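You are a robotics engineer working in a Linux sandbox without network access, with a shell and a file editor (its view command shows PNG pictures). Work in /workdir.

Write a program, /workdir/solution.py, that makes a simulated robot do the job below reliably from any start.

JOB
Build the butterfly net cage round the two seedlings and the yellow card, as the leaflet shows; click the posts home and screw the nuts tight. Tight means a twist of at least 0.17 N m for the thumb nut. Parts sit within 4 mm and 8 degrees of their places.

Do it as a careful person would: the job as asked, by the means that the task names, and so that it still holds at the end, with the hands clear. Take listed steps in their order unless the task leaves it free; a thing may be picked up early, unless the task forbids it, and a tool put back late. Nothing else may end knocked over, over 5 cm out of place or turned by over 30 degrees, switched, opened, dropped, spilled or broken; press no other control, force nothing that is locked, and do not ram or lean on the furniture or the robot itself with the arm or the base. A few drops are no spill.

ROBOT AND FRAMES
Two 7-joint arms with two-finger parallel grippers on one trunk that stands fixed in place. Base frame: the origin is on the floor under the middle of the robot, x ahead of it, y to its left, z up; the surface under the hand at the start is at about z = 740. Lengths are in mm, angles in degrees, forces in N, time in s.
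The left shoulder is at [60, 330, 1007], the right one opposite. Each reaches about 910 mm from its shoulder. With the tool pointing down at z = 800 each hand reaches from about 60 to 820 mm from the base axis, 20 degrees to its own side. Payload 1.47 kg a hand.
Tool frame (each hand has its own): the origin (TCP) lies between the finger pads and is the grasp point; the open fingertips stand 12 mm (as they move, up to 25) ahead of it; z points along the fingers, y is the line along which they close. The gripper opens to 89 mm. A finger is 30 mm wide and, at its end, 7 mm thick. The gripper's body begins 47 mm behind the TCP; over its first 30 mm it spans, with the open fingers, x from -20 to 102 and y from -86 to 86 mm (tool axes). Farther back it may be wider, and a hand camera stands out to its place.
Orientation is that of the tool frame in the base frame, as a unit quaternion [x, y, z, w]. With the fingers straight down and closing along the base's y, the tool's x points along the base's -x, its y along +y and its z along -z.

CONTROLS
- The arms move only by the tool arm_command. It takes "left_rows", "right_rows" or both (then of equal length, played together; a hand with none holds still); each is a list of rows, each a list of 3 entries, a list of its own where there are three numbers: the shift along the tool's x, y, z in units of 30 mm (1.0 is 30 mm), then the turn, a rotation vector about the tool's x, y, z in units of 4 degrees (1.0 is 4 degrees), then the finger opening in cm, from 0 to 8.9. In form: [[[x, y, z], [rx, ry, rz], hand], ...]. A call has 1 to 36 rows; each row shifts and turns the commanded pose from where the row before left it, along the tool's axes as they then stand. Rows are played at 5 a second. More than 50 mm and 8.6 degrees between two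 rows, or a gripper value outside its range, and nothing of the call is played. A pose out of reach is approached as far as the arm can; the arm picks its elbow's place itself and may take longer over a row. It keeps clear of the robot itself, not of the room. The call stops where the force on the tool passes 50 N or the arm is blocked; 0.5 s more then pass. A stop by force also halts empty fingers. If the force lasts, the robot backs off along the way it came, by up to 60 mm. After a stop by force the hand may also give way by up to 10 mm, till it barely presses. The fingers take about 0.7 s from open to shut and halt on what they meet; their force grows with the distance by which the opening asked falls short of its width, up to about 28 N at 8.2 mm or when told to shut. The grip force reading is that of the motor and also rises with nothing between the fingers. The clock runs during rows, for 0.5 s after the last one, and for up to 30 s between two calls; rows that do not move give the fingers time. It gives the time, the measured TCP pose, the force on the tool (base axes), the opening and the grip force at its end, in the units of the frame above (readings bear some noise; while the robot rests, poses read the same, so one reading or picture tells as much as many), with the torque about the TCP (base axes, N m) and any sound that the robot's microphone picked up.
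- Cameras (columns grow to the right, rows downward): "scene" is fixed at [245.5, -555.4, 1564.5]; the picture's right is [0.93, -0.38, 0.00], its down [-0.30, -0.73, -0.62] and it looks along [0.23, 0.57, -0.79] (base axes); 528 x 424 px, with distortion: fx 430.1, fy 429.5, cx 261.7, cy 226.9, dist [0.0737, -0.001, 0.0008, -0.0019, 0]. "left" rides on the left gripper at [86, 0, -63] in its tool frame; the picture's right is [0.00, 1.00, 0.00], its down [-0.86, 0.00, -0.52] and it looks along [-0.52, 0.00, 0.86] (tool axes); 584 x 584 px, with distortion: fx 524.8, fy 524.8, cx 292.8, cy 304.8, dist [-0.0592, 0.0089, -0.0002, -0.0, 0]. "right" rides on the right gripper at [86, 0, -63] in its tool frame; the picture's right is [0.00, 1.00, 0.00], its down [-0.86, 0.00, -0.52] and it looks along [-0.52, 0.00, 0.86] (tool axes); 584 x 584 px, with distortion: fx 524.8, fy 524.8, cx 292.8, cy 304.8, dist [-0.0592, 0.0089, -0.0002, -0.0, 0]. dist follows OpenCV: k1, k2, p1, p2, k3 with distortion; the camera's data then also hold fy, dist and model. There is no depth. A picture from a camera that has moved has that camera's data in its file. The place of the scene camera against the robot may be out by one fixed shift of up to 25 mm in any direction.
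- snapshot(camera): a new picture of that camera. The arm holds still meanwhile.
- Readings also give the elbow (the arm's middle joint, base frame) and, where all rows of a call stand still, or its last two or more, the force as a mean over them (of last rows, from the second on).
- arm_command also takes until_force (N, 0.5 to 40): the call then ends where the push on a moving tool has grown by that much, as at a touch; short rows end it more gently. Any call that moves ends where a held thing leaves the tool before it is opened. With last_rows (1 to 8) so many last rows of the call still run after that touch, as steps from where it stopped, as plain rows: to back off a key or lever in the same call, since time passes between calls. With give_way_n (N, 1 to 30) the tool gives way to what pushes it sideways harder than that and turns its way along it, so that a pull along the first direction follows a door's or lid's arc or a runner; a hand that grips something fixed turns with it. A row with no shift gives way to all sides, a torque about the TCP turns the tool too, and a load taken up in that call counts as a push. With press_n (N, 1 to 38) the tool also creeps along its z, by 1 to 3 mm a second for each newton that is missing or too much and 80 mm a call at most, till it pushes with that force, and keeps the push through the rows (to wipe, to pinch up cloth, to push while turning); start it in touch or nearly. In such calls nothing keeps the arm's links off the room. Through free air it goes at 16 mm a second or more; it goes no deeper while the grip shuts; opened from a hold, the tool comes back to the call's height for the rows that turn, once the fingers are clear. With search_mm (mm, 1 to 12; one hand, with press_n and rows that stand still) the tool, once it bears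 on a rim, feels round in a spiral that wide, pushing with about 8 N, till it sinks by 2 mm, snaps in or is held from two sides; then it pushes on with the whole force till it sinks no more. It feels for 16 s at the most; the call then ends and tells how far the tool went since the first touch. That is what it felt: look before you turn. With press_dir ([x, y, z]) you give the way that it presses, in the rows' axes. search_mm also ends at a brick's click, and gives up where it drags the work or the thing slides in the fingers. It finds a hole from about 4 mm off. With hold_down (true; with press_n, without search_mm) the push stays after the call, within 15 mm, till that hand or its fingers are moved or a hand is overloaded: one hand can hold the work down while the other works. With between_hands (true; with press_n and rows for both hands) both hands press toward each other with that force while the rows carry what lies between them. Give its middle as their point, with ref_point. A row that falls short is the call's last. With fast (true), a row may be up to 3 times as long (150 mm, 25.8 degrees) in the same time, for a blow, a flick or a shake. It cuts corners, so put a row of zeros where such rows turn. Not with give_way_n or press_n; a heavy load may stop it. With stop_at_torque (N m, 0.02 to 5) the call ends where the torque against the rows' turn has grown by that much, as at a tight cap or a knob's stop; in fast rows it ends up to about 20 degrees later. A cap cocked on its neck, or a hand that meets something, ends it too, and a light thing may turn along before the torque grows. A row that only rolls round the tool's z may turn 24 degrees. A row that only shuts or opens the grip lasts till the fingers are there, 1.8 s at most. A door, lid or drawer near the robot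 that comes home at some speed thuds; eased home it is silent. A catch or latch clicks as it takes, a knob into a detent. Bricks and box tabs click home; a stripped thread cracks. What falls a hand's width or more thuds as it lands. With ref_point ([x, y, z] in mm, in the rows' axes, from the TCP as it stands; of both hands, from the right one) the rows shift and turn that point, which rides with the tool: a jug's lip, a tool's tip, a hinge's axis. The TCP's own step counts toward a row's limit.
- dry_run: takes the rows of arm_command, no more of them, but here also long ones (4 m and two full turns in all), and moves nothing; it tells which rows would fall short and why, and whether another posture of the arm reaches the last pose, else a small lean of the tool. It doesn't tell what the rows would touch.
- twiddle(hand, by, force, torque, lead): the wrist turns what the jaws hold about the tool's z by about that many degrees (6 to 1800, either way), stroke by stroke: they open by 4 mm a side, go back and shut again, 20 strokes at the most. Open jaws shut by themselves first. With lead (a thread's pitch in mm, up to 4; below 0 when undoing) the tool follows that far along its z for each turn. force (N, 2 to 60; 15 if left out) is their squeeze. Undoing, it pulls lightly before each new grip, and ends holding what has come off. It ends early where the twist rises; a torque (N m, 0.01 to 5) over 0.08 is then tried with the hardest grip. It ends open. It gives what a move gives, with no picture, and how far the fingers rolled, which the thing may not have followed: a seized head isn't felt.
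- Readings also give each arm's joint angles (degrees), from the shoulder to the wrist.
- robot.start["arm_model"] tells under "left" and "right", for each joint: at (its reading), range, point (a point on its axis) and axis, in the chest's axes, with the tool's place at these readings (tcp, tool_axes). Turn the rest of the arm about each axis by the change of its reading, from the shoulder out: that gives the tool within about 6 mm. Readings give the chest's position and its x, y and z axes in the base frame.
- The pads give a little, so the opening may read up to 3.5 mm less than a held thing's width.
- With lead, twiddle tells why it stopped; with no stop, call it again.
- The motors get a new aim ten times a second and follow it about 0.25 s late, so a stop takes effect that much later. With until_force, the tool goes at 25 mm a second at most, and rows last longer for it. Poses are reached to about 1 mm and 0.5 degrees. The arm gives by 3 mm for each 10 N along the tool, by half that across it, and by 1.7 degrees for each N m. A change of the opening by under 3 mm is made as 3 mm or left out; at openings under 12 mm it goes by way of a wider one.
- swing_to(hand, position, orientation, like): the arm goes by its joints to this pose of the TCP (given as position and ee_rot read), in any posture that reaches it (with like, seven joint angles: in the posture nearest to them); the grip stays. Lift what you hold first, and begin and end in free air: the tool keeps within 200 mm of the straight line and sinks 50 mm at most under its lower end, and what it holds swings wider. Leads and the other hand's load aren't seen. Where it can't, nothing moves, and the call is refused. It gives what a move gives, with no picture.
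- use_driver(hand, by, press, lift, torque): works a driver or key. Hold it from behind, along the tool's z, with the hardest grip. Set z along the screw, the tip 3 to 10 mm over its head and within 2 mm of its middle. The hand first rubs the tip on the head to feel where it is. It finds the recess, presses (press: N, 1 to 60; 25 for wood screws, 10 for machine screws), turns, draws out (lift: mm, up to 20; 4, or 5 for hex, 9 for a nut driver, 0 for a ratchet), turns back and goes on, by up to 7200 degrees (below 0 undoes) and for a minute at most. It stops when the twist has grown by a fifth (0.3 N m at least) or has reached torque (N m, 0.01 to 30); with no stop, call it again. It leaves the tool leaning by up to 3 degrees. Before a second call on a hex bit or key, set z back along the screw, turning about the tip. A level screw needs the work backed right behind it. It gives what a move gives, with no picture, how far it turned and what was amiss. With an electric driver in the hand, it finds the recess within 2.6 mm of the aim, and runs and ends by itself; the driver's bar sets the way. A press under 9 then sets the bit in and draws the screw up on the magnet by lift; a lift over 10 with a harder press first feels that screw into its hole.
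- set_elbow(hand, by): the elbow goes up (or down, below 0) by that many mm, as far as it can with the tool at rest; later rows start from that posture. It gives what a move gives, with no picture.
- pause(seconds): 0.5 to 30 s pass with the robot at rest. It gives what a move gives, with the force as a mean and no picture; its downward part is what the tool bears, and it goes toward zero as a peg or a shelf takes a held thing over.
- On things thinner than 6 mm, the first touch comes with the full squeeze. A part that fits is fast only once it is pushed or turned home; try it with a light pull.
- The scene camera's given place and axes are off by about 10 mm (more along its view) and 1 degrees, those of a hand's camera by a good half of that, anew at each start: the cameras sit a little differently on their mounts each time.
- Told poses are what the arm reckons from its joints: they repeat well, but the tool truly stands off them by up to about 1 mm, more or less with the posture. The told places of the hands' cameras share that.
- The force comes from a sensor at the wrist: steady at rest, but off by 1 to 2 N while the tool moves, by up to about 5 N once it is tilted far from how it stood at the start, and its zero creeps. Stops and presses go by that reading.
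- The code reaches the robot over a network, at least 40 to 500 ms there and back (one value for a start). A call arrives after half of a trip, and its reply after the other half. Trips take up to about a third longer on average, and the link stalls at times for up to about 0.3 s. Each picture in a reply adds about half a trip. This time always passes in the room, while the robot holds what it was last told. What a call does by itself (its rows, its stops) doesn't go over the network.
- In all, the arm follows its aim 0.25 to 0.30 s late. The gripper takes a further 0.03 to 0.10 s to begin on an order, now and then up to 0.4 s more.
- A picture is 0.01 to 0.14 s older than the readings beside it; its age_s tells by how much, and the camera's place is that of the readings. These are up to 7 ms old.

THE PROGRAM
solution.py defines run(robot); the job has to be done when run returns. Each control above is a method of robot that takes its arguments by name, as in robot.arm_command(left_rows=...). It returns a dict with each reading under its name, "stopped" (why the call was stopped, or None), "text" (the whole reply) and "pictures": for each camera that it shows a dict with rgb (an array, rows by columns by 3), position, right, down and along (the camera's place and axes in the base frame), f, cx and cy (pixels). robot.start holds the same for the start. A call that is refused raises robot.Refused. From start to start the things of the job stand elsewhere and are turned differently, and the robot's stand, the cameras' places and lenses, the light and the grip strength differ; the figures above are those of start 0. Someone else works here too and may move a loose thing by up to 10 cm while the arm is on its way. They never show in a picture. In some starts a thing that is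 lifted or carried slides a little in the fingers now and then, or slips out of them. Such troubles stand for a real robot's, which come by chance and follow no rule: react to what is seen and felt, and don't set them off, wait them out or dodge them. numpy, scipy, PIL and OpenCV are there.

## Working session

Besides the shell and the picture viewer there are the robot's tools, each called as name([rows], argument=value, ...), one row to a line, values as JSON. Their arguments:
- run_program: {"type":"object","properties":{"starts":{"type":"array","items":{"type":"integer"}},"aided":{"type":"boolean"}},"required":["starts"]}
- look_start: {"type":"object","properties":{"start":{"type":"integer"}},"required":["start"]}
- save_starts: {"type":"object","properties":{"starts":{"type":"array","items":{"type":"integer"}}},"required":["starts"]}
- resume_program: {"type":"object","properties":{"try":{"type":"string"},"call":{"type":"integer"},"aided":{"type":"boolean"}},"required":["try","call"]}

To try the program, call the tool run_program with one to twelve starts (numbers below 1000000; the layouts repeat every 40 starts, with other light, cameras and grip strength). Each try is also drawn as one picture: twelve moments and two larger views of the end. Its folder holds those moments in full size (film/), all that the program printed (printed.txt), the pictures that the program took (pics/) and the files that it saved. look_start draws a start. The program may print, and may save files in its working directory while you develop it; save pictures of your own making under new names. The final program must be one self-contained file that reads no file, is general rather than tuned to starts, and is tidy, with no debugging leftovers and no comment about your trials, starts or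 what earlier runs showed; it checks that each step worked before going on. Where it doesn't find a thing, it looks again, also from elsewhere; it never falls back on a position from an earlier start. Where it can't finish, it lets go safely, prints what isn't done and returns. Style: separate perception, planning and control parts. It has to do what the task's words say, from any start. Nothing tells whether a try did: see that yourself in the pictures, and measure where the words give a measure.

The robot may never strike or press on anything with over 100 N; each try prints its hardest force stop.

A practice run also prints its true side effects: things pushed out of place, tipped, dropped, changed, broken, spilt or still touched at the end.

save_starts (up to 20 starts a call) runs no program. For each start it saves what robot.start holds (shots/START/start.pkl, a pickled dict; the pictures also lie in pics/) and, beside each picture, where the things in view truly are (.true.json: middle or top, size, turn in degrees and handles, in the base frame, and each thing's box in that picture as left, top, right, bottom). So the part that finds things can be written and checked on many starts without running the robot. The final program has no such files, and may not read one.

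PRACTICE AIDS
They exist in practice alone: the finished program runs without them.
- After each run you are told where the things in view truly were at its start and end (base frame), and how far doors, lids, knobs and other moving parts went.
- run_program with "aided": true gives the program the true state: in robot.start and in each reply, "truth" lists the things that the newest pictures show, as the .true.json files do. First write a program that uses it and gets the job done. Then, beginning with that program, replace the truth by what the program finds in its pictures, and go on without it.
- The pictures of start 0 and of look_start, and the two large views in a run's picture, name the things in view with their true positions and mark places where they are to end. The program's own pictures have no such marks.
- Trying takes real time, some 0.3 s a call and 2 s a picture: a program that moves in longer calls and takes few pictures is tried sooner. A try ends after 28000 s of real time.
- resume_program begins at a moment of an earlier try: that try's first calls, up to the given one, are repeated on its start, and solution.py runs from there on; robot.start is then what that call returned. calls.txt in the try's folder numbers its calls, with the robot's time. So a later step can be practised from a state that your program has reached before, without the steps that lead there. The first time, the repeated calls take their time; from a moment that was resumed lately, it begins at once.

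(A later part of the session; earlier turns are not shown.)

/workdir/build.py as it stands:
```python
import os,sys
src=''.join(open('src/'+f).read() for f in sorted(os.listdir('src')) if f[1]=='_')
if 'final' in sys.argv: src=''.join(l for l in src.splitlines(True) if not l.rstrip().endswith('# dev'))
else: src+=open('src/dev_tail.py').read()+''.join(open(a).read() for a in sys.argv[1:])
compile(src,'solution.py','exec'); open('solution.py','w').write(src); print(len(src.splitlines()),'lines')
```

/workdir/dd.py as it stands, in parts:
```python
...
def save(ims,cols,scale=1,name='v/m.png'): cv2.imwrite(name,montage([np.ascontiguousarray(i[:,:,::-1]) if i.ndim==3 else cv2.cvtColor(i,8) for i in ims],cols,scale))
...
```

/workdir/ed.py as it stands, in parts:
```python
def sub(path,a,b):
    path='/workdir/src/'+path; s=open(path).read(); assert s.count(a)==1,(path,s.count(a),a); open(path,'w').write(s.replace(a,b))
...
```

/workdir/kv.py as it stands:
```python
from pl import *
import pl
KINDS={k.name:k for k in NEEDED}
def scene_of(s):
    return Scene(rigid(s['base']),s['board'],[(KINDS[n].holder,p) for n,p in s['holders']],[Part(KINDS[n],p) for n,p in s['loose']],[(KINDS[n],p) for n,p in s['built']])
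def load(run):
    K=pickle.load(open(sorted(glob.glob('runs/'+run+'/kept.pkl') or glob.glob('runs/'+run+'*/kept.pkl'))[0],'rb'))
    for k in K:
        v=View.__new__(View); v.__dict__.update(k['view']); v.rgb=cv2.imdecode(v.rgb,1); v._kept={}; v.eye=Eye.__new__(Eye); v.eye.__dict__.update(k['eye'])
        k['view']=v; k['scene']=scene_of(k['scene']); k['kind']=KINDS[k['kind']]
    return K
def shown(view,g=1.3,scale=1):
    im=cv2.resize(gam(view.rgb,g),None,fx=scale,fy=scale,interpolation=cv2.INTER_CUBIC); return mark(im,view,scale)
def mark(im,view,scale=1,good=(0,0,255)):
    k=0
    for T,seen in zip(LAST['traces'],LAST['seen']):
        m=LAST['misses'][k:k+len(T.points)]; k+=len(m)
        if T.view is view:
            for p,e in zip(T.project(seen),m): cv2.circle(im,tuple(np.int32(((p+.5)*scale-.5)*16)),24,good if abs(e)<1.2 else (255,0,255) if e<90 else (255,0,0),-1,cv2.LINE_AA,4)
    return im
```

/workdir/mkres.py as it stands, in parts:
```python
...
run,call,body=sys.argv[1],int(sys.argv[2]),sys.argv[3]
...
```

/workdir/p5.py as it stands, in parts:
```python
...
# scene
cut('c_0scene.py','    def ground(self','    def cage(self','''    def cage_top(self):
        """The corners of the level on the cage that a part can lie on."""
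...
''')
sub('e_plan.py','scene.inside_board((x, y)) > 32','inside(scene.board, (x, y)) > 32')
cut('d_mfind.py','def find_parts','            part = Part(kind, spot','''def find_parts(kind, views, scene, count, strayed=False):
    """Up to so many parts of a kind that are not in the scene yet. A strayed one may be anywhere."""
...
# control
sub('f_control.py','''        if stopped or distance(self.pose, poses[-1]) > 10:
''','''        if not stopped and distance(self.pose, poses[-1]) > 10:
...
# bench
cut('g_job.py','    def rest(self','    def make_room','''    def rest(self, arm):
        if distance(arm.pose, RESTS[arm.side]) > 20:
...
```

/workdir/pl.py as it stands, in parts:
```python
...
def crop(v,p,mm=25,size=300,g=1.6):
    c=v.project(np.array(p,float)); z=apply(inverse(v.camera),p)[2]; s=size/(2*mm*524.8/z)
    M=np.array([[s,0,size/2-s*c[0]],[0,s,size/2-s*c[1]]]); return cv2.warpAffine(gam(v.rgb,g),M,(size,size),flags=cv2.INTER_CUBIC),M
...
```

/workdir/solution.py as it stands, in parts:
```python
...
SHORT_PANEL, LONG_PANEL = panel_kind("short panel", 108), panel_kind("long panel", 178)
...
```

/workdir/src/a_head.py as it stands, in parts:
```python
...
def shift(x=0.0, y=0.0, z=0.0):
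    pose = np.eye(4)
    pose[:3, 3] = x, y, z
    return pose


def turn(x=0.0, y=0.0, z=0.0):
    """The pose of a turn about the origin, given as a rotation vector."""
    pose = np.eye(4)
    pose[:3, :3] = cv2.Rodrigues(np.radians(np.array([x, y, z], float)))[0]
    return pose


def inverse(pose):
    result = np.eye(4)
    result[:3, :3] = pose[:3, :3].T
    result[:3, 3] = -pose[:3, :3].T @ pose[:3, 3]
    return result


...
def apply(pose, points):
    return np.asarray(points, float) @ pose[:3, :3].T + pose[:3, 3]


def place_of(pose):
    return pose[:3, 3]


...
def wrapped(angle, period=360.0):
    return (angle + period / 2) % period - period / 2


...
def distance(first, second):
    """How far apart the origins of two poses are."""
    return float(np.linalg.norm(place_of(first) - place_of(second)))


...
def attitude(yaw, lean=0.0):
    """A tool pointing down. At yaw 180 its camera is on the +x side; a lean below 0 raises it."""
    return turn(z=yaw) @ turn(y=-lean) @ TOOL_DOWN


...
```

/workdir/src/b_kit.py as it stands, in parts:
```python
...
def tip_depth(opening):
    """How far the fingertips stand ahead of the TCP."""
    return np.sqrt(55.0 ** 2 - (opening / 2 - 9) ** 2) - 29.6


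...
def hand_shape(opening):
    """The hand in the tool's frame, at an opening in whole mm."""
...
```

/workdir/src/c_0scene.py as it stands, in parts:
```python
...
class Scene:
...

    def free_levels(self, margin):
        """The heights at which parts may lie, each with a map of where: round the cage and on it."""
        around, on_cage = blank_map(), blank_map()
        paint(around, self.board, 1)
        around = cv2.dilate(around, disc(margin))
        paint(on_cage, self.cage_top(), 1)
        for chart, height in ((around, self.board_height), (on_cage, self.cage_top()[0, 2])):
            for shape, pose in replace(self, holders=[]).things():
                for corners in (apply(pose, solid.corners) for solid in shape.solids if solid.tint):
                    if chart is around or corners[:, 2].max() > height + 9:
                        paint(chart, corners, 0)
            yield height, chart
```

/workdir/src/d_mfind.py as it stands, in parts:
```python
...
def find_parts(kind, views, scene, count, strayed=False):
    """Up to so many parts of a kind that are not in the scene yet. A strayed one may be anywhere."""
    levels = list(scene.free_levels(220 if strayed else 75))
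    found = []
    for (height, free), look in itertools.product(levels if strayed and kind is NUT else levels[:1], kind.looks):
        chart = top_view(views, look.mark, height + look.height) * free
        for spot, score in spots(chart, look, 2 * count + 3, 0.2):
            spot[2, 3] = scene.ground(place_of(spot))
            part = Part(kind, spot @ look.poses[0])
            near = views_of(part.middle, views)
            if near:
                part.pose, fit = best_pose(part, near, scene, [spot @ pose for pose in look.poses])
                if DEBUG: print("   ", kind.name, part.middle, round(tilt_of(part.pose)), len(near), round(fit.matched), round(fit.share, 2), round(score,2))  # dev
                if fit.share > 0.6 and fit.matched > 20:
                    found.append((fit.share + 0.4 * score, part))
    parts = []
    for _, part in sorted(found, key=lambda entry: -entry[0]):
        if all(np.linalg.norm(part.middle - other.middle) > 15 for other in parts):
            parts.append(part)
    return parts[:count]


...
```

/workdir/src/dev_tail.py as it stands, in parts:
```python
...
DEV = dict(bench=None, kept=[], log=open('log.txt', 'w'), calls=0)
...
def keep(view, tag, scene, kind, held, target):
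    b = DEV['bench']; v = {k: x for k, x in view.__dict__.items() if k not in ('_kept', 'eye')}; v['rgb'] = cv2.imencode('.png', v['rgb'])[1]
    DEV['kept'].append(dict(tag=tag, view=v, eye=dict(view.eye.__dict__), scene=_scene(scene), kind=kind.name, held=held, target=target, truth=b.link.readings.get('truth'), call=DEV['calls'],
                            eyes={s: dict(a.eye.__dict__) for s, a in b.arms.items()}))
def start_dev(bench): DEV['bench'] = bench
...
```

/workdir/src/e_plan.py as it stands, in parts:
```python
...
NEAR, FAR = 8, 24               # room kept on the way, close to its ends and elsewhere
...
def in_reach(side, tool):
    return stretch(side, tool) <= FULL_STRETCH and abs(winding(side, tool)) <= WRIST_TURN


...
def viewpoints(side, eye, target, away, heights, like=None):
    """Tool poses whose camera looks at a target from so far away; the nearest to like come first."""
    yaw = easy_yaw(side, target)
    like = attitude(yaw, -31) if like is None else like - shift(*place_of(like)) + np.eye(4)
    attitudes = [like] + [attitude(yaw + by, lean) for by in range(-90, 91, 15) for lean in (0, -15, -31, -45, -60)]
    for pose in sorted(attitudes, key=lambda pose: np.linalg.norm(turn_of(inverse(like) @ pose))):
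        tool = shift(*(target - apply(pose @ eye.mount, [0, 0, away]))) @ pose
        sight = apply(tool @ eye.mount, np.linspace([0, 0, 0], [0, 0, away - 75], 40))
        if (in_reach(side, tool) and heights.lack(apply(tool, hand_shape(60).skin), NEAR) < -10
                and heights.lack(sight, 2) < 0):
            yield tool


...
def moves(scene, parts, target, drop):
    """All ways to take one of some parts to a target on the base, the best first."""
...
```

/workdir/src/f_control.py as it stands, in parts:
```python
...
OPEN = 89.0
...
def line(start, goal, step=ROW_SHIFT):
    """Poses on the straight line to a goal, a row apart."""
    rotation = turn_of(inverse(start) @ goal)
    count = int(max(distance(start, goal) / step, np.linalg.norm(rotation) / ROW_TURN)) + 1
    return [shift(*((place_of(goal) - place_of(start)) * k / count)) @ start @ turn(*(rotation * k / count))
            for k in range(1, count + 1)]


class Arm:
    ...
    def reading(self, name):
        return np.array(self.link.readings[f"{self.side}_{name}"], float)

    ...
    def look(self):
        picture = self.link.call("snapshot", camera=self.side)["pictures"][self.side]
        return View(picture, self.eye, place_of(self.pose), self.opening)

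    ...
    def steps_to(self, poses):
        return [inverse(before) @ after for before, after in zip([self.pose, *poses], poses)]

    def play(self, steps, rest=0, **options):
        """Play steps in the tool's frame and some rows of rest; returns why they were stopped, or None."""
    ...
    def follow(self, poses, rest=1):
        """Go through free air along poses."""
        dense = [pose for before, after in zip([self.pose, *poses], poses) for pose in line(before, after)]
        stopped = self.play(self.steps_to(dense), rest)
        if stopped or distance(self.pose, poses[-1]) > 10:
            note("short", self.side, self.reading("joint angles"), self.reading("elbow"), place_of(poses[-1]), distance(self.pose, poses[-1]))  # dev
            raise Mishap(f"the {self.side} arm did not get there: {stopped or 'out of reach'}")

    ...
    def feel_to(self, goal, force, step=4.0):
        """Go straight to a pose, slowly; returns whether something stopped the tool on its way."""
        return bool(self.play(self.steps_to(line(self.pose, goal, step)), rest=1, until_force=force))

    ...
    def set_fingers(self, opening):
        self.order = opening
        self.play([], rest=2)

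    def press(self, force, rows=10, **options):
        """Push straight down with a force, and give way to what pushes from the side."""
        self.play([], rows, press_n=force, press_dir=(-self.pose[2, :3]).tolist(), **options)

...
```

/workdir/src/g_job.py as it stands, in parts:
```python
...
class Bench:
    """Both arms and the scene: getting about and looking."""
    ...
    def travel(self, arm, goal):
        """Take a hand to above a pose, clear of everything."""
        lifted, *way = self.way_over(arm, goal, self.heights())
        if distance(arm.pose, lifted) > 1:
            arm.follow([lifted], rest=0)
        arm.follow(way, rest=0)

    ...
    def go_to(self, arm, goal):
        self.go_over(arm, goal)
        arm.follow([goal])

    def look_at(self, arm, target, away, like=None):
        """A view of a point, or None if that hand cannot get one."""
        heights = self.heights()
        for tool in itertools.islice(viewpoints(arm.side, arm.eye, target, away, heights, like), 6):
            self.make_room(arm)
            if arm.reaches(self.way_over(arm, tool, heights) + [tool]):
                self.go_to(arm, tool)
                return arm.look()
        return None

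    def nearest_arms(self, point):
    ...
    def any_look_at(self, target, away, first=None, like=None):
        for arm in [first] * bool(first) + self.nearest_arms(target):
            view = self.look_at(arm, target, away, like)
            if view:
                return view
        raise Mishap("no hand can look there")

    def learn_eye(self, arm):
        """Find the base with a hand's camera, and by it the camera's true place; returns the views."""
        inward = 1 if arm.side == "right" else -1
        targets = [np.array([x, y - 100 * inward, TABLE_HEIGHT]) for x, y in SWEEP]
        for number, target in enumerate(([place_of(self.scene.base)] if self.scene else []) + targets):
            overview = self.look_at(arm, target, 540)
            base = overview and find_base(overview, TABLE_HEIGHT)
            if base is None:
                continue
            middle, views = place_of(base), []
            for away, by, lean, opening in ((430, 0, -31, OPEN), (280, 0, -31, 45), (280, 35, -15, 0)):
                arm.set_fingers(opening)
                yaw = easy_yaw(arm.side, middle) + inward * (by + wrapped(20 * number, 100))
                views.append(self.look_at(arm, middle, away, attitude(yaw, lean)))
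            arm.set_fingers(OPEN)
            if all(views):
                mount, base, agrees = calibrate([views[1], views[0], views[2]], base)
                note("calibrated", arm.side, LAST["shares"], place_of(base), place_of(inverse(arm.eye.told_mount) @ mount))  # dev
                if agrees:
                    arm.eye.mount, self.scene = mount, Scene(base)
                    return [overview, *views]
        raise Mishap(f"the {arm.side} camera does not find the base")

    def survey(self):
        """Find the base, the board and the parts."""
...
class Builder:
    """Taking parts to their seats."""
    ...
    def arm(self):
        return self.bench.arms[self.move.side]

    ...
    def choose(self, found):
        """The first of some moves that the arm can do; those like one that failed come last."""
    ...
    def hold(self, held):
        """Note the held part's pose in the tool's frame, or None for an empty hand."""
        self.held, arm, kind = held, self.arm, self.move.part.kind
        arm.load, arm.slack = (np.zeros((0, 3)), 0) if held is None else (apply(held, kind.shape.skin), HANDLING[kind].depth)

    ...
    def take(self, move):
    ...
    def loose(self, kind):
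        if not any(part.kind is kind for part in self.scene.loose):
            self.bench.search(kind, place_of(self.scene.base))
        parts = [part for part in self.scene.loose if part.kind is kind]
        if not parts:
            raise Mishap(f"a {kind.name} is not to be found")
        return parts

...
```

```bash
cd /workdir; grep -n -B8 -A8 "short right\|short left" runs/028_start41/log.txt | cut -c1-200; cat sm.py; tail -22 runs/028_start51/log.txt | cut -c1-180
```

```text
20-#86 t103 found thumb nut [456.1 188.9 748.5] 0
21-#88 t118 take yellow card right 1.30 [ 639.  -226.3  812.7] -89.87 [30.   0.1 -0. ]
22-#93 t127 examined yellow card [1.00 0.89/39] [ 0.  -0.1  0. ] [ 0.   0.  -0.2]
23-#102 t140 gripped 2.90 [-0.5  0.   0.3] [ 0.3  0.1 -0. ] [ -12.   35.   15.  100.   29.   49. -109.]
24-#107 t149 held [1.00 0.68/8] [ 1.9 -0.  -0.4] [ 0.  -2.2 -0. ] 2.90
25-#107 t149 cage [0.89 0.84/264] [-0.1 -0.5 -0.3] 0.02
26-#115 t160 lowered 14.65 [-0.1 -0.1 -0.3] [ 0.6 -0.7 14.7]
27-#116 t179 searched 1.15 [-2.5 -0.3  1.2]
28:#120 t182 short right [ 48.6  52.9 -13.8  65.  -10.8  42.5  48.4] [ 244.3 -140.  1143. ] [670.6 129.6 870.9] 11.04
29-#120 t182 MISHAP the right arm did not get there: out of reach
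30-#127 t200 cage [0.87 0.85/249] [-3.9  0.1  0.2] -0.25
31-#127 t200 seated yellow card [1.00 0.90/43] [-0.1  0.4  0.2] [-0.1 -0.2  0. ]
32-#129 t209 take seedling left 0.10 [588.5 411.  799.5] -135.00 [ 0. -0.  0.]
33-#134 t216 examined seedling [0.86 0.74/34] [-0.7 -0.8  0. ] [0. 0. 0.]
34-#147 t233 gripped 49.20 [ 0.2 -0.2  0.1] [ 0.1 -0.1 -0. ] [-22.  26.  14. 113.  -9.  42.  42.]
35-#152 t239 held [0.90 0.83/35] [ 0.8 -0.   0.5] [-0.  -0.6  0. ] 49.20
36-#152 t239 cage [0.85 0.67/102] [-0.1  0.2  0.2] -0.06
# one line per part: what happened
import sys,glob,re
for d in [x for a in sys.argv[1:] for x in sorted(glob.glob('runs/'+a+'*'))]:
    print('==',d[5:]); cur=''
    for l in open(d+'/log.txt'):
        w=l.split()
        if len(w)<3: print(l.rstrip()[:150]); continue
        k=w[2]; vec=[re.sub(r'\s+',' ',x).strip() for x in re.findall(r'\[([^\]]*)\]',l)]
        if k=='take':
            if cur: print(cur)
            m=re.match(r'.*take (.*) (left|right) (\S+) ',l); sw=[float(x) for x in vec[1].split()]
            cur='%s %s %s c%s l%.0f:'%(w[0],m[1].split()[-1],m[2][0].upper(),m[3][:-1],(sw[0]**2+sw[1]**2)**.5)
        elif k=='held':
            p=[float(x) for x in vec[1].split()]; t=[float(x) for x in vec[2].split()]
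            if max(map(abs,p))>2 or max(map(abs,t))>2 or float(vec[0].split()[0])<.5: cur+=' held(%s|%s|%s)'%(vec[0].split()[0],vec[1],vec[2])
        elif k in('lowered','searched','pushed','pressed'): cur+=' %s%.1f'%(k[:2],float(w[3]))
        elif k=='cage':
            p=[float(x) for x in vec[1].split()]
            if float(vec[0].split()[0])<.6 or max(map(abs,p))>2.5: cur+=' cage%s(%s|%s)'%('far' if 'far' in l else '',vec[0],vec[1])
        elif k=='seated':
            p=[float(x) for x in vec[1].split()]
            if float(vec[0].split()[0])<.7 or max(map(abs,p[:2]))>2 or abs(p[2])>(5 if 'nut' in l else 2): cur+=' seat(%s|%s)'%(vec[0],vec[1])
        elif k in ('MISHAP','MOVED','PUT','RECOVER','UNWIND'): cur+=' !!'+' '.join(w[3:])[:70]
        elif k=='reply' and ('thud' in l or 'crack' in l): cur+=' THUD' if 'thud' in l else ' CRACK'
        elif k in('tight','screwed','tighten'): cur+=' '+k+'('+re.sub(r'\s+',' ',' '.join(w[3:]))[:60]+')'
    print(cur)
#654 t907 unwound [ 8.  6. 24. 89. -2. 86.  2.]
#685 t966 swung left [-25.  -29.9  -2.7 114.4  -1.3  95.7  -7.7]
#710 t1010 UNWIND right [-155.  -53.  122.   42.   34.   88.   37.] 0
#712 t1018 unwound [-8.  5.  9. 89. -1. 86.  1.]
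#733 t1058 swung left [-25.1 -29.8  -2.5 114.3  -1.4  95.6  -7.4]
#767 t1117 swung right [-18.6 -33.8  -1.  117.1  -0.6  96.6   0.4]
#779 t1137 swung left [-25.3 -29.9  -2.6 114.4  -1.2  95.5  -7.8]
#800 t1166 MISHAP a long panel is not to be found
#823 t1211 swung right [-18.7 -33.7  -1.  116.9  -0.6  96.8   0.2]
#835 t1234 swung left [-25.1 -30.1  -2.6 114.6  -1.2  95.3  -7.4]
#869 t1297 swung right [-18.6 -33.5  -1.1 116.8  -0.6  96.9   0.5]
#881 t1318 swung left [-25.2 -29.9  -2.5 114.5  -1.3  95.4  -7.4]
#915 t1375 swung right [-18.7 -33.7  -1.1 117.1  -0.5  96.7   0.2]
#927 t1396 swung left [-25.2 -30.   -2.7 114.4  -1.2  95.5  -7.5]
#948 t1427 MISHAP a long panel is not to be found
#971 t1472 swung right [-18.9 -33.7  -0.9 117.   -0.6  96.8   0.5]
#983 t1497 swung left [-25.1 -30.   -2.5 114.5  -1.5  95.5  -7.5]
#1017 t1558 swung right [-18.7 -33.5  -1.1 116.8  -0.6  96.8   0.6]
#1029 t1580 swung left [-25.1 -29.9  -2.5 114.4  -1.4  95.6  -7.6]
#1063 t1635 swung right [-18.5 -33.7  -1.1 117.   -0.6  96.8   0.3]
#1075 t1656 swung left [-25.4 -30.   -2.4 114.5  -1.3  95.4  -7.4]
#1096 t1685 MISHAP a long panel is not to be found
```

```bash
cd /workdir; python3 - <<'E'
from ed import *
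sub('f_control.py','''        stopped = self.play(self.steps_to(dense), rest)
        if stopped or''','''        stopped = self.play(self.steps_to(dense), rest)
        if not stopped and 10 < distance(self.pose, poses[-1]) < 30:
            stopped = self.play(self.steps_to(line(self.pose, poses[-1])), 1)
        if stopped or''')
sub('g_job.py','''    def look_at(self, arm, target, away, like=None):
        """A view of a point, or None if that hand cannot get one."""
''','''    def look_at(self, arm, target, away, like=None, opening=OPEN):
        """A view of a point, or None if that hand cannot get one. Empty fingers move out of the picture."""
''')
sub('g_job.py','''                self.go_to(arm, tool)
                return arm.look()''','''                self.go_to(arm, tool)
                if arm.order != opening and not len(arm.load):
                    arm.set_fingers(opening)
                return arm.look()''')
sub('g_job.py','''                arm.set_fingers(opening)
                yaw = easy''','''                yaw = easy''')
sub('g_job.py','''attitude(yaw, lean)))
            arm.set_fingers(OPEN)
''','''attitude(yaw, lean), opening))
''')
sub('e_plan.py','hand_shape(60).skin), NEAR) < -10','hand_shape(89).skin), NEAR) < -10')
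sub('d_mfind.py','if fit.share > 0.6 and fit.matched > 20:','if fit.share > 0.6 and fit.matched > 20 and not scene.is_taken(part):')
sub('c_0scene.py','''    def free_levels''','''    def is_taken(self, part):
        """Whether a part would pass through one that is known."""
        for other in self.loose:
            points = apply(inverse(other.pose) @ part.pose, part.kind.shape.skin)
            for solid in other.kind.shape.solids:
                if solid.tint and np.any(np.max(points @ solid.planes[:, :3].T + solid.planes[:, 3], 1) < -1.5):
                    return True
        return False

    def free_levels''')
E
cat src/a_head.py | sed -n 1,107p
```

```text
"""Build the butterfly net cage round the two seedlings and the yellow card.

The file has six parts: geometry, the kit (shapes and seats), perception (hand cameras),
planning (grasps and paths), control (arms) and the job (the leaflet's steps).
Lengths are in mm, angles in degrees, forces in N. A pose is a 4 x 4 matrix.
"""
import itertools
from dataclasses import dataclass, field, replace
from functools import cached_property, lru_cache

import cv2
import numpy as np
from scipy import ndimage
from scipy.spatial.transform import Rotation


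# ======================================================================================
# Geometry
# ======================================================================================

LAST, DEBUG = {}, False  # dev
UP = np.array([0.0, 0.0, 1.0])
TOOL_DOWN = np.diag([-1.0, 1.0, -1.0, 1.0])


def shift(x=0.0, y=0.0, z=0.0):
    pose = np.eye(4)
    pose[:3, 3] = x, y, z
    return pose


def turn(x=0.0, y=0.0, z=0.0):
    """The pose of a turn about the origin, given as a rotation vector."""
    pose = np.eye(4)
    pose[:3, :3] = cv2.Rodrigues(np.radians(np.array([x, y, z], float)))[0]
    return pose


def inverse(pose):
    result = np.eye(4)
    result[:3, :3] = pose[:3, :3].T
    result[:3, 3] = -pose[:3, :3].T @ pose[:3, 3]
    return result


def rigid(pose):
    """A pose rid of rounding errors."""
    return shift(*pose[:3, 3]) @ turn(*turn_of(pose))


def apply(pose, points):
    return np.asarray(points, float) @ pose[:3, :3].T + pose[:3, 3]


def place_of(pose):
    return pose[:3, 3]


def turn_of(pose):
    """The rotation vector of a pose."""
    return np.degrees(Rotation.from_matrix(pose[:3, :3]).as_rotvec())


def turned_about(point, rotation, pose):
    """The pose after a turn (rotation vector) about a point."""
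    return shift(*point) @ turn(*rotation) @ shift(*-np.asarray(point, float)) @ pose


def heading(vector):
    return np.degrees(np.arctan2(vector[1], vector[0]))


def angle_between(first, second):
    return np.degrees(np.arctan2(np.linalg.norm(np.cross(first, second)), np.dot(first, second)))


def tilt_of(pose):
    return angle_between(pose[:3, 2], UP)


def wrapped(angle, period=360.0):
    return (angle + period / 2) % period - period / 2


def unit(vectors):
    return vectors / np.maximum(np.linalg.norm(vectors, axis=-1, keepdims=True), 1e-9)


def distance(first, second):
    """How far apart the origins of two poses are."""
    return float(np.linalg.norm(place_of(first) - place_of(second)))


def swing_between(first, second):
    """The rotation vector of the shortest turn from one direction to another."""
    return unit(np.cross(first, second)) * angle_between(first, second)


def attitude(yaw, lean=0.0):
    """A tool pointing down. At yaw 180 its camera is on the +x side; a lean below 0 raises it."""
    return turn(z=yaw) @ turn(y=-lean) @ TOOL_DOWN


def yaw_and_swing(tool):
    """Split a tool's orientation into a yaw about the vertical and a swing away from it."""
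    swing = swing_between(-UP, tool[:3, 2])
    return heading((turn(*-swing) @ tool @ TOOL_DOWN)[:3, 0]), swing
```

```bash
cd /workdir; cat > x_drop.py <<'E'
def run(robot):
    bench = Bench(robot); start_dev(bench)
    try:
        bench.survey(); b = Builder(bench); S = bench.scene
        print(S.board.round(), place_of(S.base))
        kind = LONG_PANEL
        move = b.choose(moves(S, b.loose(kind), shift(0, 0, 30), 25)); b.take(move); arm = b.arm
        spot = shift(S.board[:, 0].min() - 60, -200, 745) @ turn(z=90)
        goal = min((spot @ turn(z=z) @ turn(x=x) @ inverse(b.held) for z in (0, 180) for x in (-25, 25)), key=lambda p: (not in_reach(arm.side, p), p[0, 3]))
        bench.go_to(arm, goal); arm.set_fingers(80); b.hold(None)
        bench.travel(arm, shift(z=150) @ goal)
        v = bench.any_look_at(place_of(spot), 330, arm)
        keep(v, 'flat', S, kind, None, spot)
        print([t for t in bench.link.readings['truth'] if 'long' in t['name']])
    except Exception:
        print(traceback.format_exc()[-700:])
    pickle.dump(DEV['kept'], open('kept.pkl', 'wb'))
E
python3 build.py x_drop.py
```

```text
2124 lines
```

run_program(starts=[42], aided=true)

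```text
start 42: the program ran to its end; ended at 143 s after 115 calls; force stops 0; side effects: cage wall1 on the floor; picture: runs/030_start42/film.png
truly, at the start (base frame, mm): yellow pest card middle [539.0, -385.0, 789.0], turned -90.0 degrees; cauliflower seedling middle [489.0, 170.0, 794.0], turned -90.0 degrees; cauliflower seedling middle [436.0, -39.0, 794.0], turned -97.0 degrees; long net panel middle [679.0, -290.0, 799.0], turned -90.0 degrees; long net panel middle [624.0, -290.0, 799.0], turned -90.0 degrees; short net panel middle [569.0, -255.0, 799.0], turned -90.0 degrees; short net panel middle [514.0, -255.0, 799.0], turned -90.0 degrees; net roof middle [629.0, 255.0, 771.0], turned -90.0 degrees; corner post middle [429.0, -190.0, 814.0], turned -90.0 degrees; corner post middle [429.0, -255.0, 814.0], turned -90.0 degrees; corner post middle [429.0, -320.0, 814.0], turned -90.0 degrees; corner post middle [429.0, -385.0, 814.0], turned -90.0 degrees; thumb nut middle [429.0, 404.0, 757.0], turned -87.0 degrees; thumb nut middle [479.0, 323.0, 757.0], turned 12.0 degrees; thumb nut middle [465.0, 260.0, 757.0], turned 131.0 degrees; thumb nut middle [485.0, 425.0, 752.0], turned -180.0 degrees
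truly, at the end (base frame, mm): cauliflower seedling middle [489.0, 170.0, 794.0], turned -90.0 degrees; cauliflower seedling middle [436.0, -39.0, 794.0], turned -97.0 degrees; long net panel middle [679.0, -290.0, 799.0], turned -90.0 degrees; long net panel middle [261.0, -217.0, 2.0], turned -93.0 degrees; short net panel middle [514.0, -255.0, 799.0], turned -90.0 degrees; net roof middle [629.0, 255.0, 771.0], turned -90.0 degrees; corner post middle [429.0, -190.0, 814.0], turned -90.0 degrees; corner post middle [429.0, -255.0, 814.0], turned -90.0 degrees; corner post middle [429.0, -320.0, 814.0], turned -90.0 degrees; thumb nut middle [429.0, 404.0, 757.0], turned -87.0 degrees; thumb nut middle [479.0, 323.0, 757.0], turned 12.0 degrees; thumb nut middle [465.0, 260.0, 757.0], turned 131.0 degrees; thumb nut middle [485.0, 425.0, 752.0], turned -180.0 degrees; cage board middle [544.0, -20.0, 756.0], turned -90.0 degrees; cage base middle [564.0, -20.0, 759.0], turned -90.0 degrees
[[ 370. -450.  749.]
 [ 720. -450.  749.]
 [ 720.  410.  749.]
 [ 370.  410.  749.]] [564.3 -19.3 767.4]
[{'name': 'long net panel', 'centre': [679.0, -290.0, 799.0], 'size': [178.0, 4.0, 99.0], 'yaw': -90.0, 'tilt': 0, 'foot_top_z': [750.0, 849.0]}, {'name': 'long net panel', 'centre': [261.0, -217.0, 2.0], 'size': [178.0, 4.0, 99.0], 'yaw': -93.0, 'tilt': 90, 'foot_top_z': [0.0, 4.0]}]
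```

```bash
cd /workdir; sed -i 's/spot = shift(S.board\[:, 0\].min() - 60, -200, 745) @ turn(z=90)/spot = shift(560, -490, 745)/; s/p\[0, 3\]))/p[1, 3]))/; s/any_look_at(place_of(spot), 330/any_look_at(place_of(spot) - [0, 50, 0], 330/' x_drop.py; python3 build.py x_drop.py
```

```text
2124 lines
```

run_program(starts=[42], aided=true)

```text
start 42: the program ran to its end; ended at 139 s after 110 calls; force stops 0; side effects: none; picture: runs/031_start42/film.png
truly, at the start (base frame, mm): yellow pest card middle [539.0, -385.0, 789.0], turned -90.0 degrees; cauliflower seedling middle [489.0, 170.0, 794.0], turned -90.0 degrees; cauliflower seedling middle [436.0, -39.0, 794.0], turned -97.0 degrees; long net panel middle [679.0, -290.0, 799.0], turned -90.0 degrees; long net panel middle [624.0, -290.0, 799.0], turned -90.0 degrees; short net panel middle [569.0, -255.0, 799.0], turned -90.0 degrees; short net panel middle [514.0, -255.0, 799.0], turned -90.0 degrees; net roof middle [629.0, 255.0, 771.0], turned -90.0 degrees; corner post middle [429.0, -190.0, 814.0], turned -90.0 degrees; corner post middle [429.0, -255.0, 814.0], turned -90.0 degrees; corner post middle [429.0, -320.0, 814.0], turned -90.0 degrees; corner post middle [429.0, -385.0, 814.0], turned -90.0 degrees; thumb nut middle [429.0, 404.0, 757.0], turned -87.0 degrees; thumb nut middle [479.0, 323.0, 757.0], turned 12.0 degrees; thumb nut middle [465.0, 260.0, 757.0], turned 131.0 degrees; thumb nut middle [485.0, 425.0, 752.0], turned -180.0 degrees
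truly, at the end (base frame, mm): yellow pest card middle [539.0, -385.0, 789.0], turned -90.0 degrees; cauliflower seedling middle [489.0, 170.0, 794.0], turned -90.0 degrees; cauliflower seedling middle [436.0, -39.0, 794.0], turned -97.0 degrees; long net panel middle [679.0, -290.0, 799.0], turned -90.0 degrees; long net panel middle [561.0, -518.0, 742.0], turned -179.0 degrees; short net panel middle [514.0, -255.0, 799.0], turned -90.0 degrees; net roof middle [629.0, 255.0, 771.0], turned -90.0 degrees; corner post middle [429.0, -190.0, 814.0], turned -90.0 degrees; corner post middle [429.0, -255.0, 814.0], turned -90.0 degrees; corner post middle [429.0, -385.0, 814.0], turned -90.0 degrees; thumb nut middle [429.0, 404.0, 757.0], turned -87.0 degrees; thumb nut middle [479.0, 323.0, 757.0], turned 12.0 degrees; thumb nut middle [465.0, 260.0, 757.0], turned 131.0 degrees; thumb nut middle [485.0, 425.0, 752.0], turned -180.0 degrees; red tray middle [764.0, -590.0, 752.0], turned -90.0 degrees; dosing cup middle [754.0, -780.0, 925.0], turned -90.0 degrees
[[ 370. -450.  749.]
 [ 720. -450.  749.]
 [ 720.  410.  749.]
 [ 370.  410.  749.]] [564.3 -19.5 767.4]
[{'name': 'long net panel', 'centre': [679.0, -290.0, 799.0], 'size': [178.0, 4.0, 99.0], 'yaw': -90.0, 'tilt': 0, 'foot_top_z': [750.0, 849.0]}, {'name': 'long net panel', 'centre': [561.0, -518.0, 742.0], 'size': [178.0, 4.0, 99.0], 'yaw': -179.0, 'tilt': 90, 'foot_top_z': [740.0, 744.0]}]
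```

```bash
cd /workdir; python3 - <<'E'
from kv import *
K=load('031_start42'); v=K[-1]['view']; print(K[-1]['call'], v.tool.round(1))
im=gam(v.rgb,1.0)
c,M=crop(v,np.array([630,-518,744.]),mm=62,size=876,g=1.0)
save([cv2.resize(im,None,fx=1.5,fy=1.5),c],2,1)
E
```

```text
110 [[   0.8   -0.4    0.5  523.2]
 [  -0.3   -0.9   -0.2 -527.3]
 [   0.5   -0.    -0.9  973.2]
 [   0.     0.     0.     1. ]]
```

View /workdir/v/m.png

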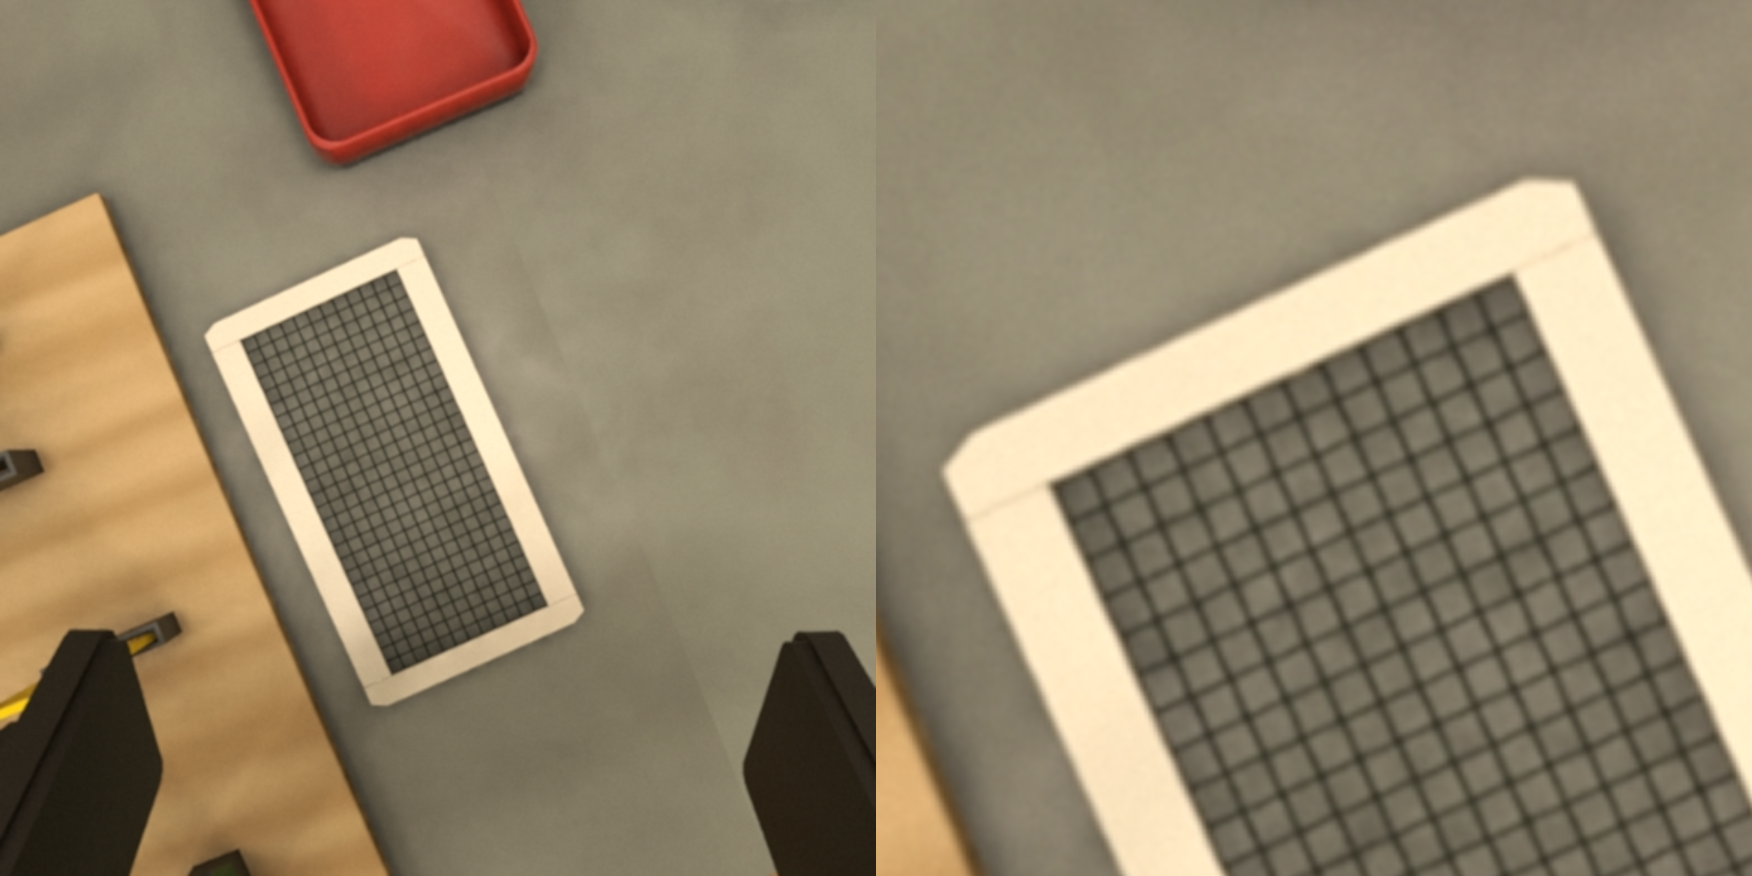

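```bash
cd /workdir; cat > x_b2.py <<'E'
def body(bench, b):
    arm = bench.arms['right']
    def truth(): return [(t['centre'], t['yaw'], t['tilt'], t['foot_top_z']) for t in bench.link.call('snapshot', camera='right')['truth'] if 'long' in t['name'] and t['centre'][1] < -400]
    P = shift(561, -518, 740) @ turn(z=1)
    arm.set_fingers(0)
    for name, y in (('table', -80), ('frame', -45), ('mesh', 0), ('mesh', -25)):
        g = P @ shift(0, y, tip_depth(0)) @ attitude(180)
        arm.follow([shift(z=60) @ g, shift(z=10) @ g]); arm.play([], rest=2)
        arm.feel_to(shift(z=-3) @ g, 2, 0.5); arm.press(3, rows=8)
        print(name, (place_of(arm.pose) - place_of(g)).round(2), arm.reading('force'))
        arm.follow([shift(z=30) @ g])
    arm.set_fingers(30)
    g = P @ shift(0, -43, tip_depth(30)) @ attitude(180)
    arm.follow([shift(z=10) @ g]); arm.play([], rest=2)
    arm.feel_to(shift(z=-3) @ g, 2, 0.5); arm.press(3, rows=8)
    print('astride', (place_of(arm.pose) - place_of(g)).round(2), arm.reading('force'))
    arm.order = 0; arm.press(4, rows=8)
    print('shut', (place_of(arm.pose) - place_of(g)).round(2), arm.reading('force'), arm.opening, truth())
    print(arm.play(arm.steps_to(line(arm.pose, shift(z=60) @ g, 8)), rest=2), arm.opening, arm.reading('force'), truth())
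E
python3 mkres.py 031_start42 110 x_b2.py
```

```text
2146 lines
flat 110 long panel
```

resume_program(try="031_start42", call=110, aided=true)

```text
start 42: the program ran to its end; ended at 195 s after 32 calls; force stops 0; side effects: none; picture: runs/032_start42/film.png
truly, at the start (base frame, mm): yellow pest card middle [539.0, -385.0, 789.0], turned -90.0 degrees; cauliflower seedling middle [489.0, 170.0, 794.0], turned -90.0 degrees; cauliflower seedling middle [436.0, -39.0, 794.0], turned -97.0 degrees; long net panel middle [679.0, -290.0, 799.0], turned -90.0 degrees; long net panel middle [624.0, -290.0, 799.0], turned -90.0 degrees; short net panel middle [569.0, -255.0, 799.0], turned -90.0 degrees; short net panel middle [514.0, -255.0, 799.0], turned -90.0 degrees; net roof middle [629.0, 255.0, 771.0], turned -90.0 degrees; corner post middle [429.0, -190.0, 814.0], turned -90.0 degrees; corner post middle [429.0, -255.0, 814.0], turned -90.0 degrees; corner post middle [429.0, -320.0, 814.0], turned -90.0 degrees; corner post middle [429.0, -385.0, 814.0], turned -90.0 degrees; thumb nut middle [429.0, 404.0, 757.0], turned -87.0 degrees; thumb nut middle [479.0, 323.0, 757.0], turned 12.0 degrees; thumb nut middle [465.0, 260.0, 757.0], turned 131.0 degrees; thumb nut middle [485.0, 425.0, 752.0], turned -180.0 degrees
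truly, at the end (base frame, mm): cauliflower seedling middle [489.0, 170.0, 794.0], turned -90.0 degrees; cauliflower seedling middle [436.0, -39.0, 794.0], turned -97.0 degrees; long net panel middle [679.0, -290.0, 799.0], turned -90.0 degrees; long net panel middle [563.0, -518.0, 742.0], turned -179.0 degrees; short net panel middle [514.0, -255.0, 799.0], turned -90.0 degrees; net roof middle [629.0, 255.0, 771.0], turned -90.0 degrees; corner post middle [429.0, -190.0, 814.0], turned -90.0 degrees; corner post middle [429.0, -255.0, 814.0], turned -90.0 degrees; thumb nut middle [429.0, 404.0, 757.0], turned -87.0 degrees; thumb nut middle [479.0, 323.0, 757.0], turned 12.0 degrees; thumb nut middle [465.0, 260.0, 757.0], turned 131.0 degrees; thumb nut middle [485.0, 425.0, 752.0], turned -180.0 degrees; red tray middle [764.0, -590.0, 752.0], turned -90.0 degrees; hand sprayer middle [754.0, -781.0, 819.0], turned -90.0 degrees; lock ring middle [754.0, -780.0, 899.0], turned -90.0 degrees; dosing cup middle [754.0, -780.0, 925.0], turned -90.0 degrees
table [ 0.  -0.9 -0.5] [-1.7  1.   4. ]
frame [ 0.9 -0.7  3.5] [-1.5  0.9  4.1]
mesh [ 0.8 -0.3  2.6] [-0.6  0.4  2.5]
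mesh [0.7 0.1 2.4] [-1.4  0.5  4.1]
astride [ 0.3 -0.3  2.5] [-1.1  0.5  3.3]
shut [ 1.1 -0.3  3.2] [ 0.3 -0.2  3.7] 0.0 [([564.0, -519.0, 742.0], -179.0, 90, [740.0, 744.0])]
stopped in row 2 (right hand): the held thing left the tool; the commanded pose is now the measured one 0.0 [-0.5 -0.2  0.3] [([563.0, -518.0, 742.0], -179.0, 90, [740.0, 744.0])]
```

```bash
cd /workdir; cat > x_b2.py <<'E'
def body(bench, b):
    arm = bench.arms['right']
    def truth(): return [t for t in bench.link.call('snapshot', camera='right')['truth'] if 'long' in t['name'] and t['centre'][1] < -400][0]
    t = truth()
    for tilt, force, order in ((0, 15, 0), (0, 15, 10), (6, 12, 0), (-6, 12, 0), (20, 12, 0), (-20, 12, 0)):
        P = shift(*t['centre'][:2], 740) @ turn(z=wrapped(t['yaw'], 180))
        arm.set_fingers(22)
        g = P @ shift(0, -43, 3) @ turn(x=tilt) @ shift(z=tip_depth(22)) @ attitude(180)
        arm.follow([shift(z=60) @ g, shift(z=10) @ g]); arm.play([], rest=2)
        arm.feel_to(shift(z=-3) @ g, 2, 0.5); arm.press(force, rows=8)
        a = (place_of(arm.pose) - place_of(g)).round(1)
        arm.order = order; arm.press(force, rows=8)
        print(tilt, force, order, a, 'shut', (place_of(arm.pose) - place_of(g)).round(1), arm.reading('force'), arm.opening)
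        arm.play(arm.steps_to(line(arm.pose, shift(z=25) @ g, 3)), rest=2); t = truth(); print('    ', arm.opening, t['centre'], t['tilt'], t['foot_top_z'])
        arm.set_fingers(22); arm.follow([shift(z=80) @ g]); t = truth()
E
python3 mkres.py 031_start42 110 x_b2.py
```

```text
2142 lines
flat 110 long panel
```

resume_program(try="031_start42", call=110, aided=true)

```text
start 42: the program ran to its end; ended at 251 s after 69 calls; force stops 0; side effects: none; picture: runs/033_start42/film.png
truly, at the start (base frame, mm): yellow pest card middle [539.0, -385.0, 789.0], turned -90.0 degrees; cauliflower seedling middle [489.0, 170.0, 794.0], turned -90.0 degrees; cauliflower seedling middle [436.0, -39.0, 794.0], turned -97.0 degrees; long net panel middle [679.0, -290.0, 799.0], turned -90.0 degrees; long net panel middle [624.0, -290.0, 799.0], turned -90.0 degrees; short net panel middle [569.0, -255.0, 799.0], turned -90.0 degrees; short net panel middle [514.0, -255.0, 799.0], turned -90.0 degrees; net roof middle [629.0, 255.0, 771.0], turned -90.0 degrees; corner post middle [429.0, -190.0, 814.0], turned -90.0 degrees; corner post middle [429.0, -255.0, 814.0], turned -90.0 degrees; corner post middle [429.0, -320.0, 814.0], turned -90.0 degrees; corner post middle [429.0, -385.0, 814.0], turned -90.0 degrees; thumb nut middle [429.0, 404.0, 757.0], turned -87.0 degrees; thumb nut middle [479.0, 323.0, 757.0], turned 12.0 degrees; thumb nut middle [465.0, 260.0, 757.0], turned 131.0 degrees; thumb nut middle [485.0, 425.0, 752.0], turned -180.0 degrees
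truly, at the end (base frame, mm): cauliflower seedling middle [489.0, 170.0, 794.0], turned -90.0 degrees; cauliflower seedling middle [436.0, -39.0, 794.0], turned -97.0 degrees; long net panel middle [679.0, -290.0, 799.0], turned -90.0 degrees; long net panel middle [551.0, -517.0, 742.0], turned -178.0 degrees; short net panel middle [514.0, -255.0, 799.0], turned -90.0 degrees; net roof middle [629.0, 255.0, 771.0], turned -90.0 degrees; corner post middle [429.0, -190.0, 814.0], turned -90.0 degrees; corner post middle [429.0, -255.0, 814.0], turned -90.0 degrees; thumb nut middle [429.0, 404.0, 757.0], turned -87.0 degrees; thumb nut middle [479.0, 323.0, 757.0], turned 12.0 degrees; thumb nut middle [465.0, 260.0, 757.0], turned 131.0 degrees; thumb nut middle [485.0, 425.0, 752.0], turned -180.0 degrees; red tray middle [764.0, -590.0, 752.0], turned -90.0 degrees; lock ring middle [754.0, -780.0, 899.0], turned -90.0 degrees; hand sprayer middle [754.0, -781.0, 819.0], turned -90.0 degrees; dosing cup middle [754.0, -780.0, 925.0], turned -90.0 degrees
0 15 0 [ 2.3  2.  -1.6] shut [ 3.8 -0.1 -0.4] [-1.4  1.  14.9] 0.0
     0.0 [559.0, -518.0, 742.0] 90 [740.0, 744.0]
0 15 10 [ 2.5  0.8 -1.7] shut [ 3.5 -1.9  0. ] [-1.1  0.8 14.5] 10.4
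     9.9 [558.0, -518.0, 742.0] 90 [740.0, 744.0]
6 12 0 [ 0.9 -0.6 -1.9] shut [ 3.1 -0.7 -0.4] [-1.5  0.3 11.8] 0.0
     0.0 [557.0, -512.0, 742.0] 90 [740.0, 744.0]
-6 12 0 [ 3.1  0.4 -0.9] shut [ 2.9 -0.9 -0.6] [-1.3  0.8 11.7] 0.0
     0.0 [557.0, -519.0, 742.0] 90 [740.0, 744.0]
20 12 0 [ 0.9 -5.5 -3.6] shut [ 4.5 -2.9  1.1] [ 1.6 -0.7 12.4] 0.0
     0.0 [554.0, -519.0, 742.0] 90 [740.0, 744.0]
-20 12 0 [ 2.7  0.1 -3.4] shut [ 3.4 -3.1  1.4] [ 0.3 -3.  12.3] 0.0
     0.0 [551.0, -517.0, 742.0] 90 [740.0, 744.0]
```

```bash
cd /workdir; python3 build.py
```

```text
2107 lines
```

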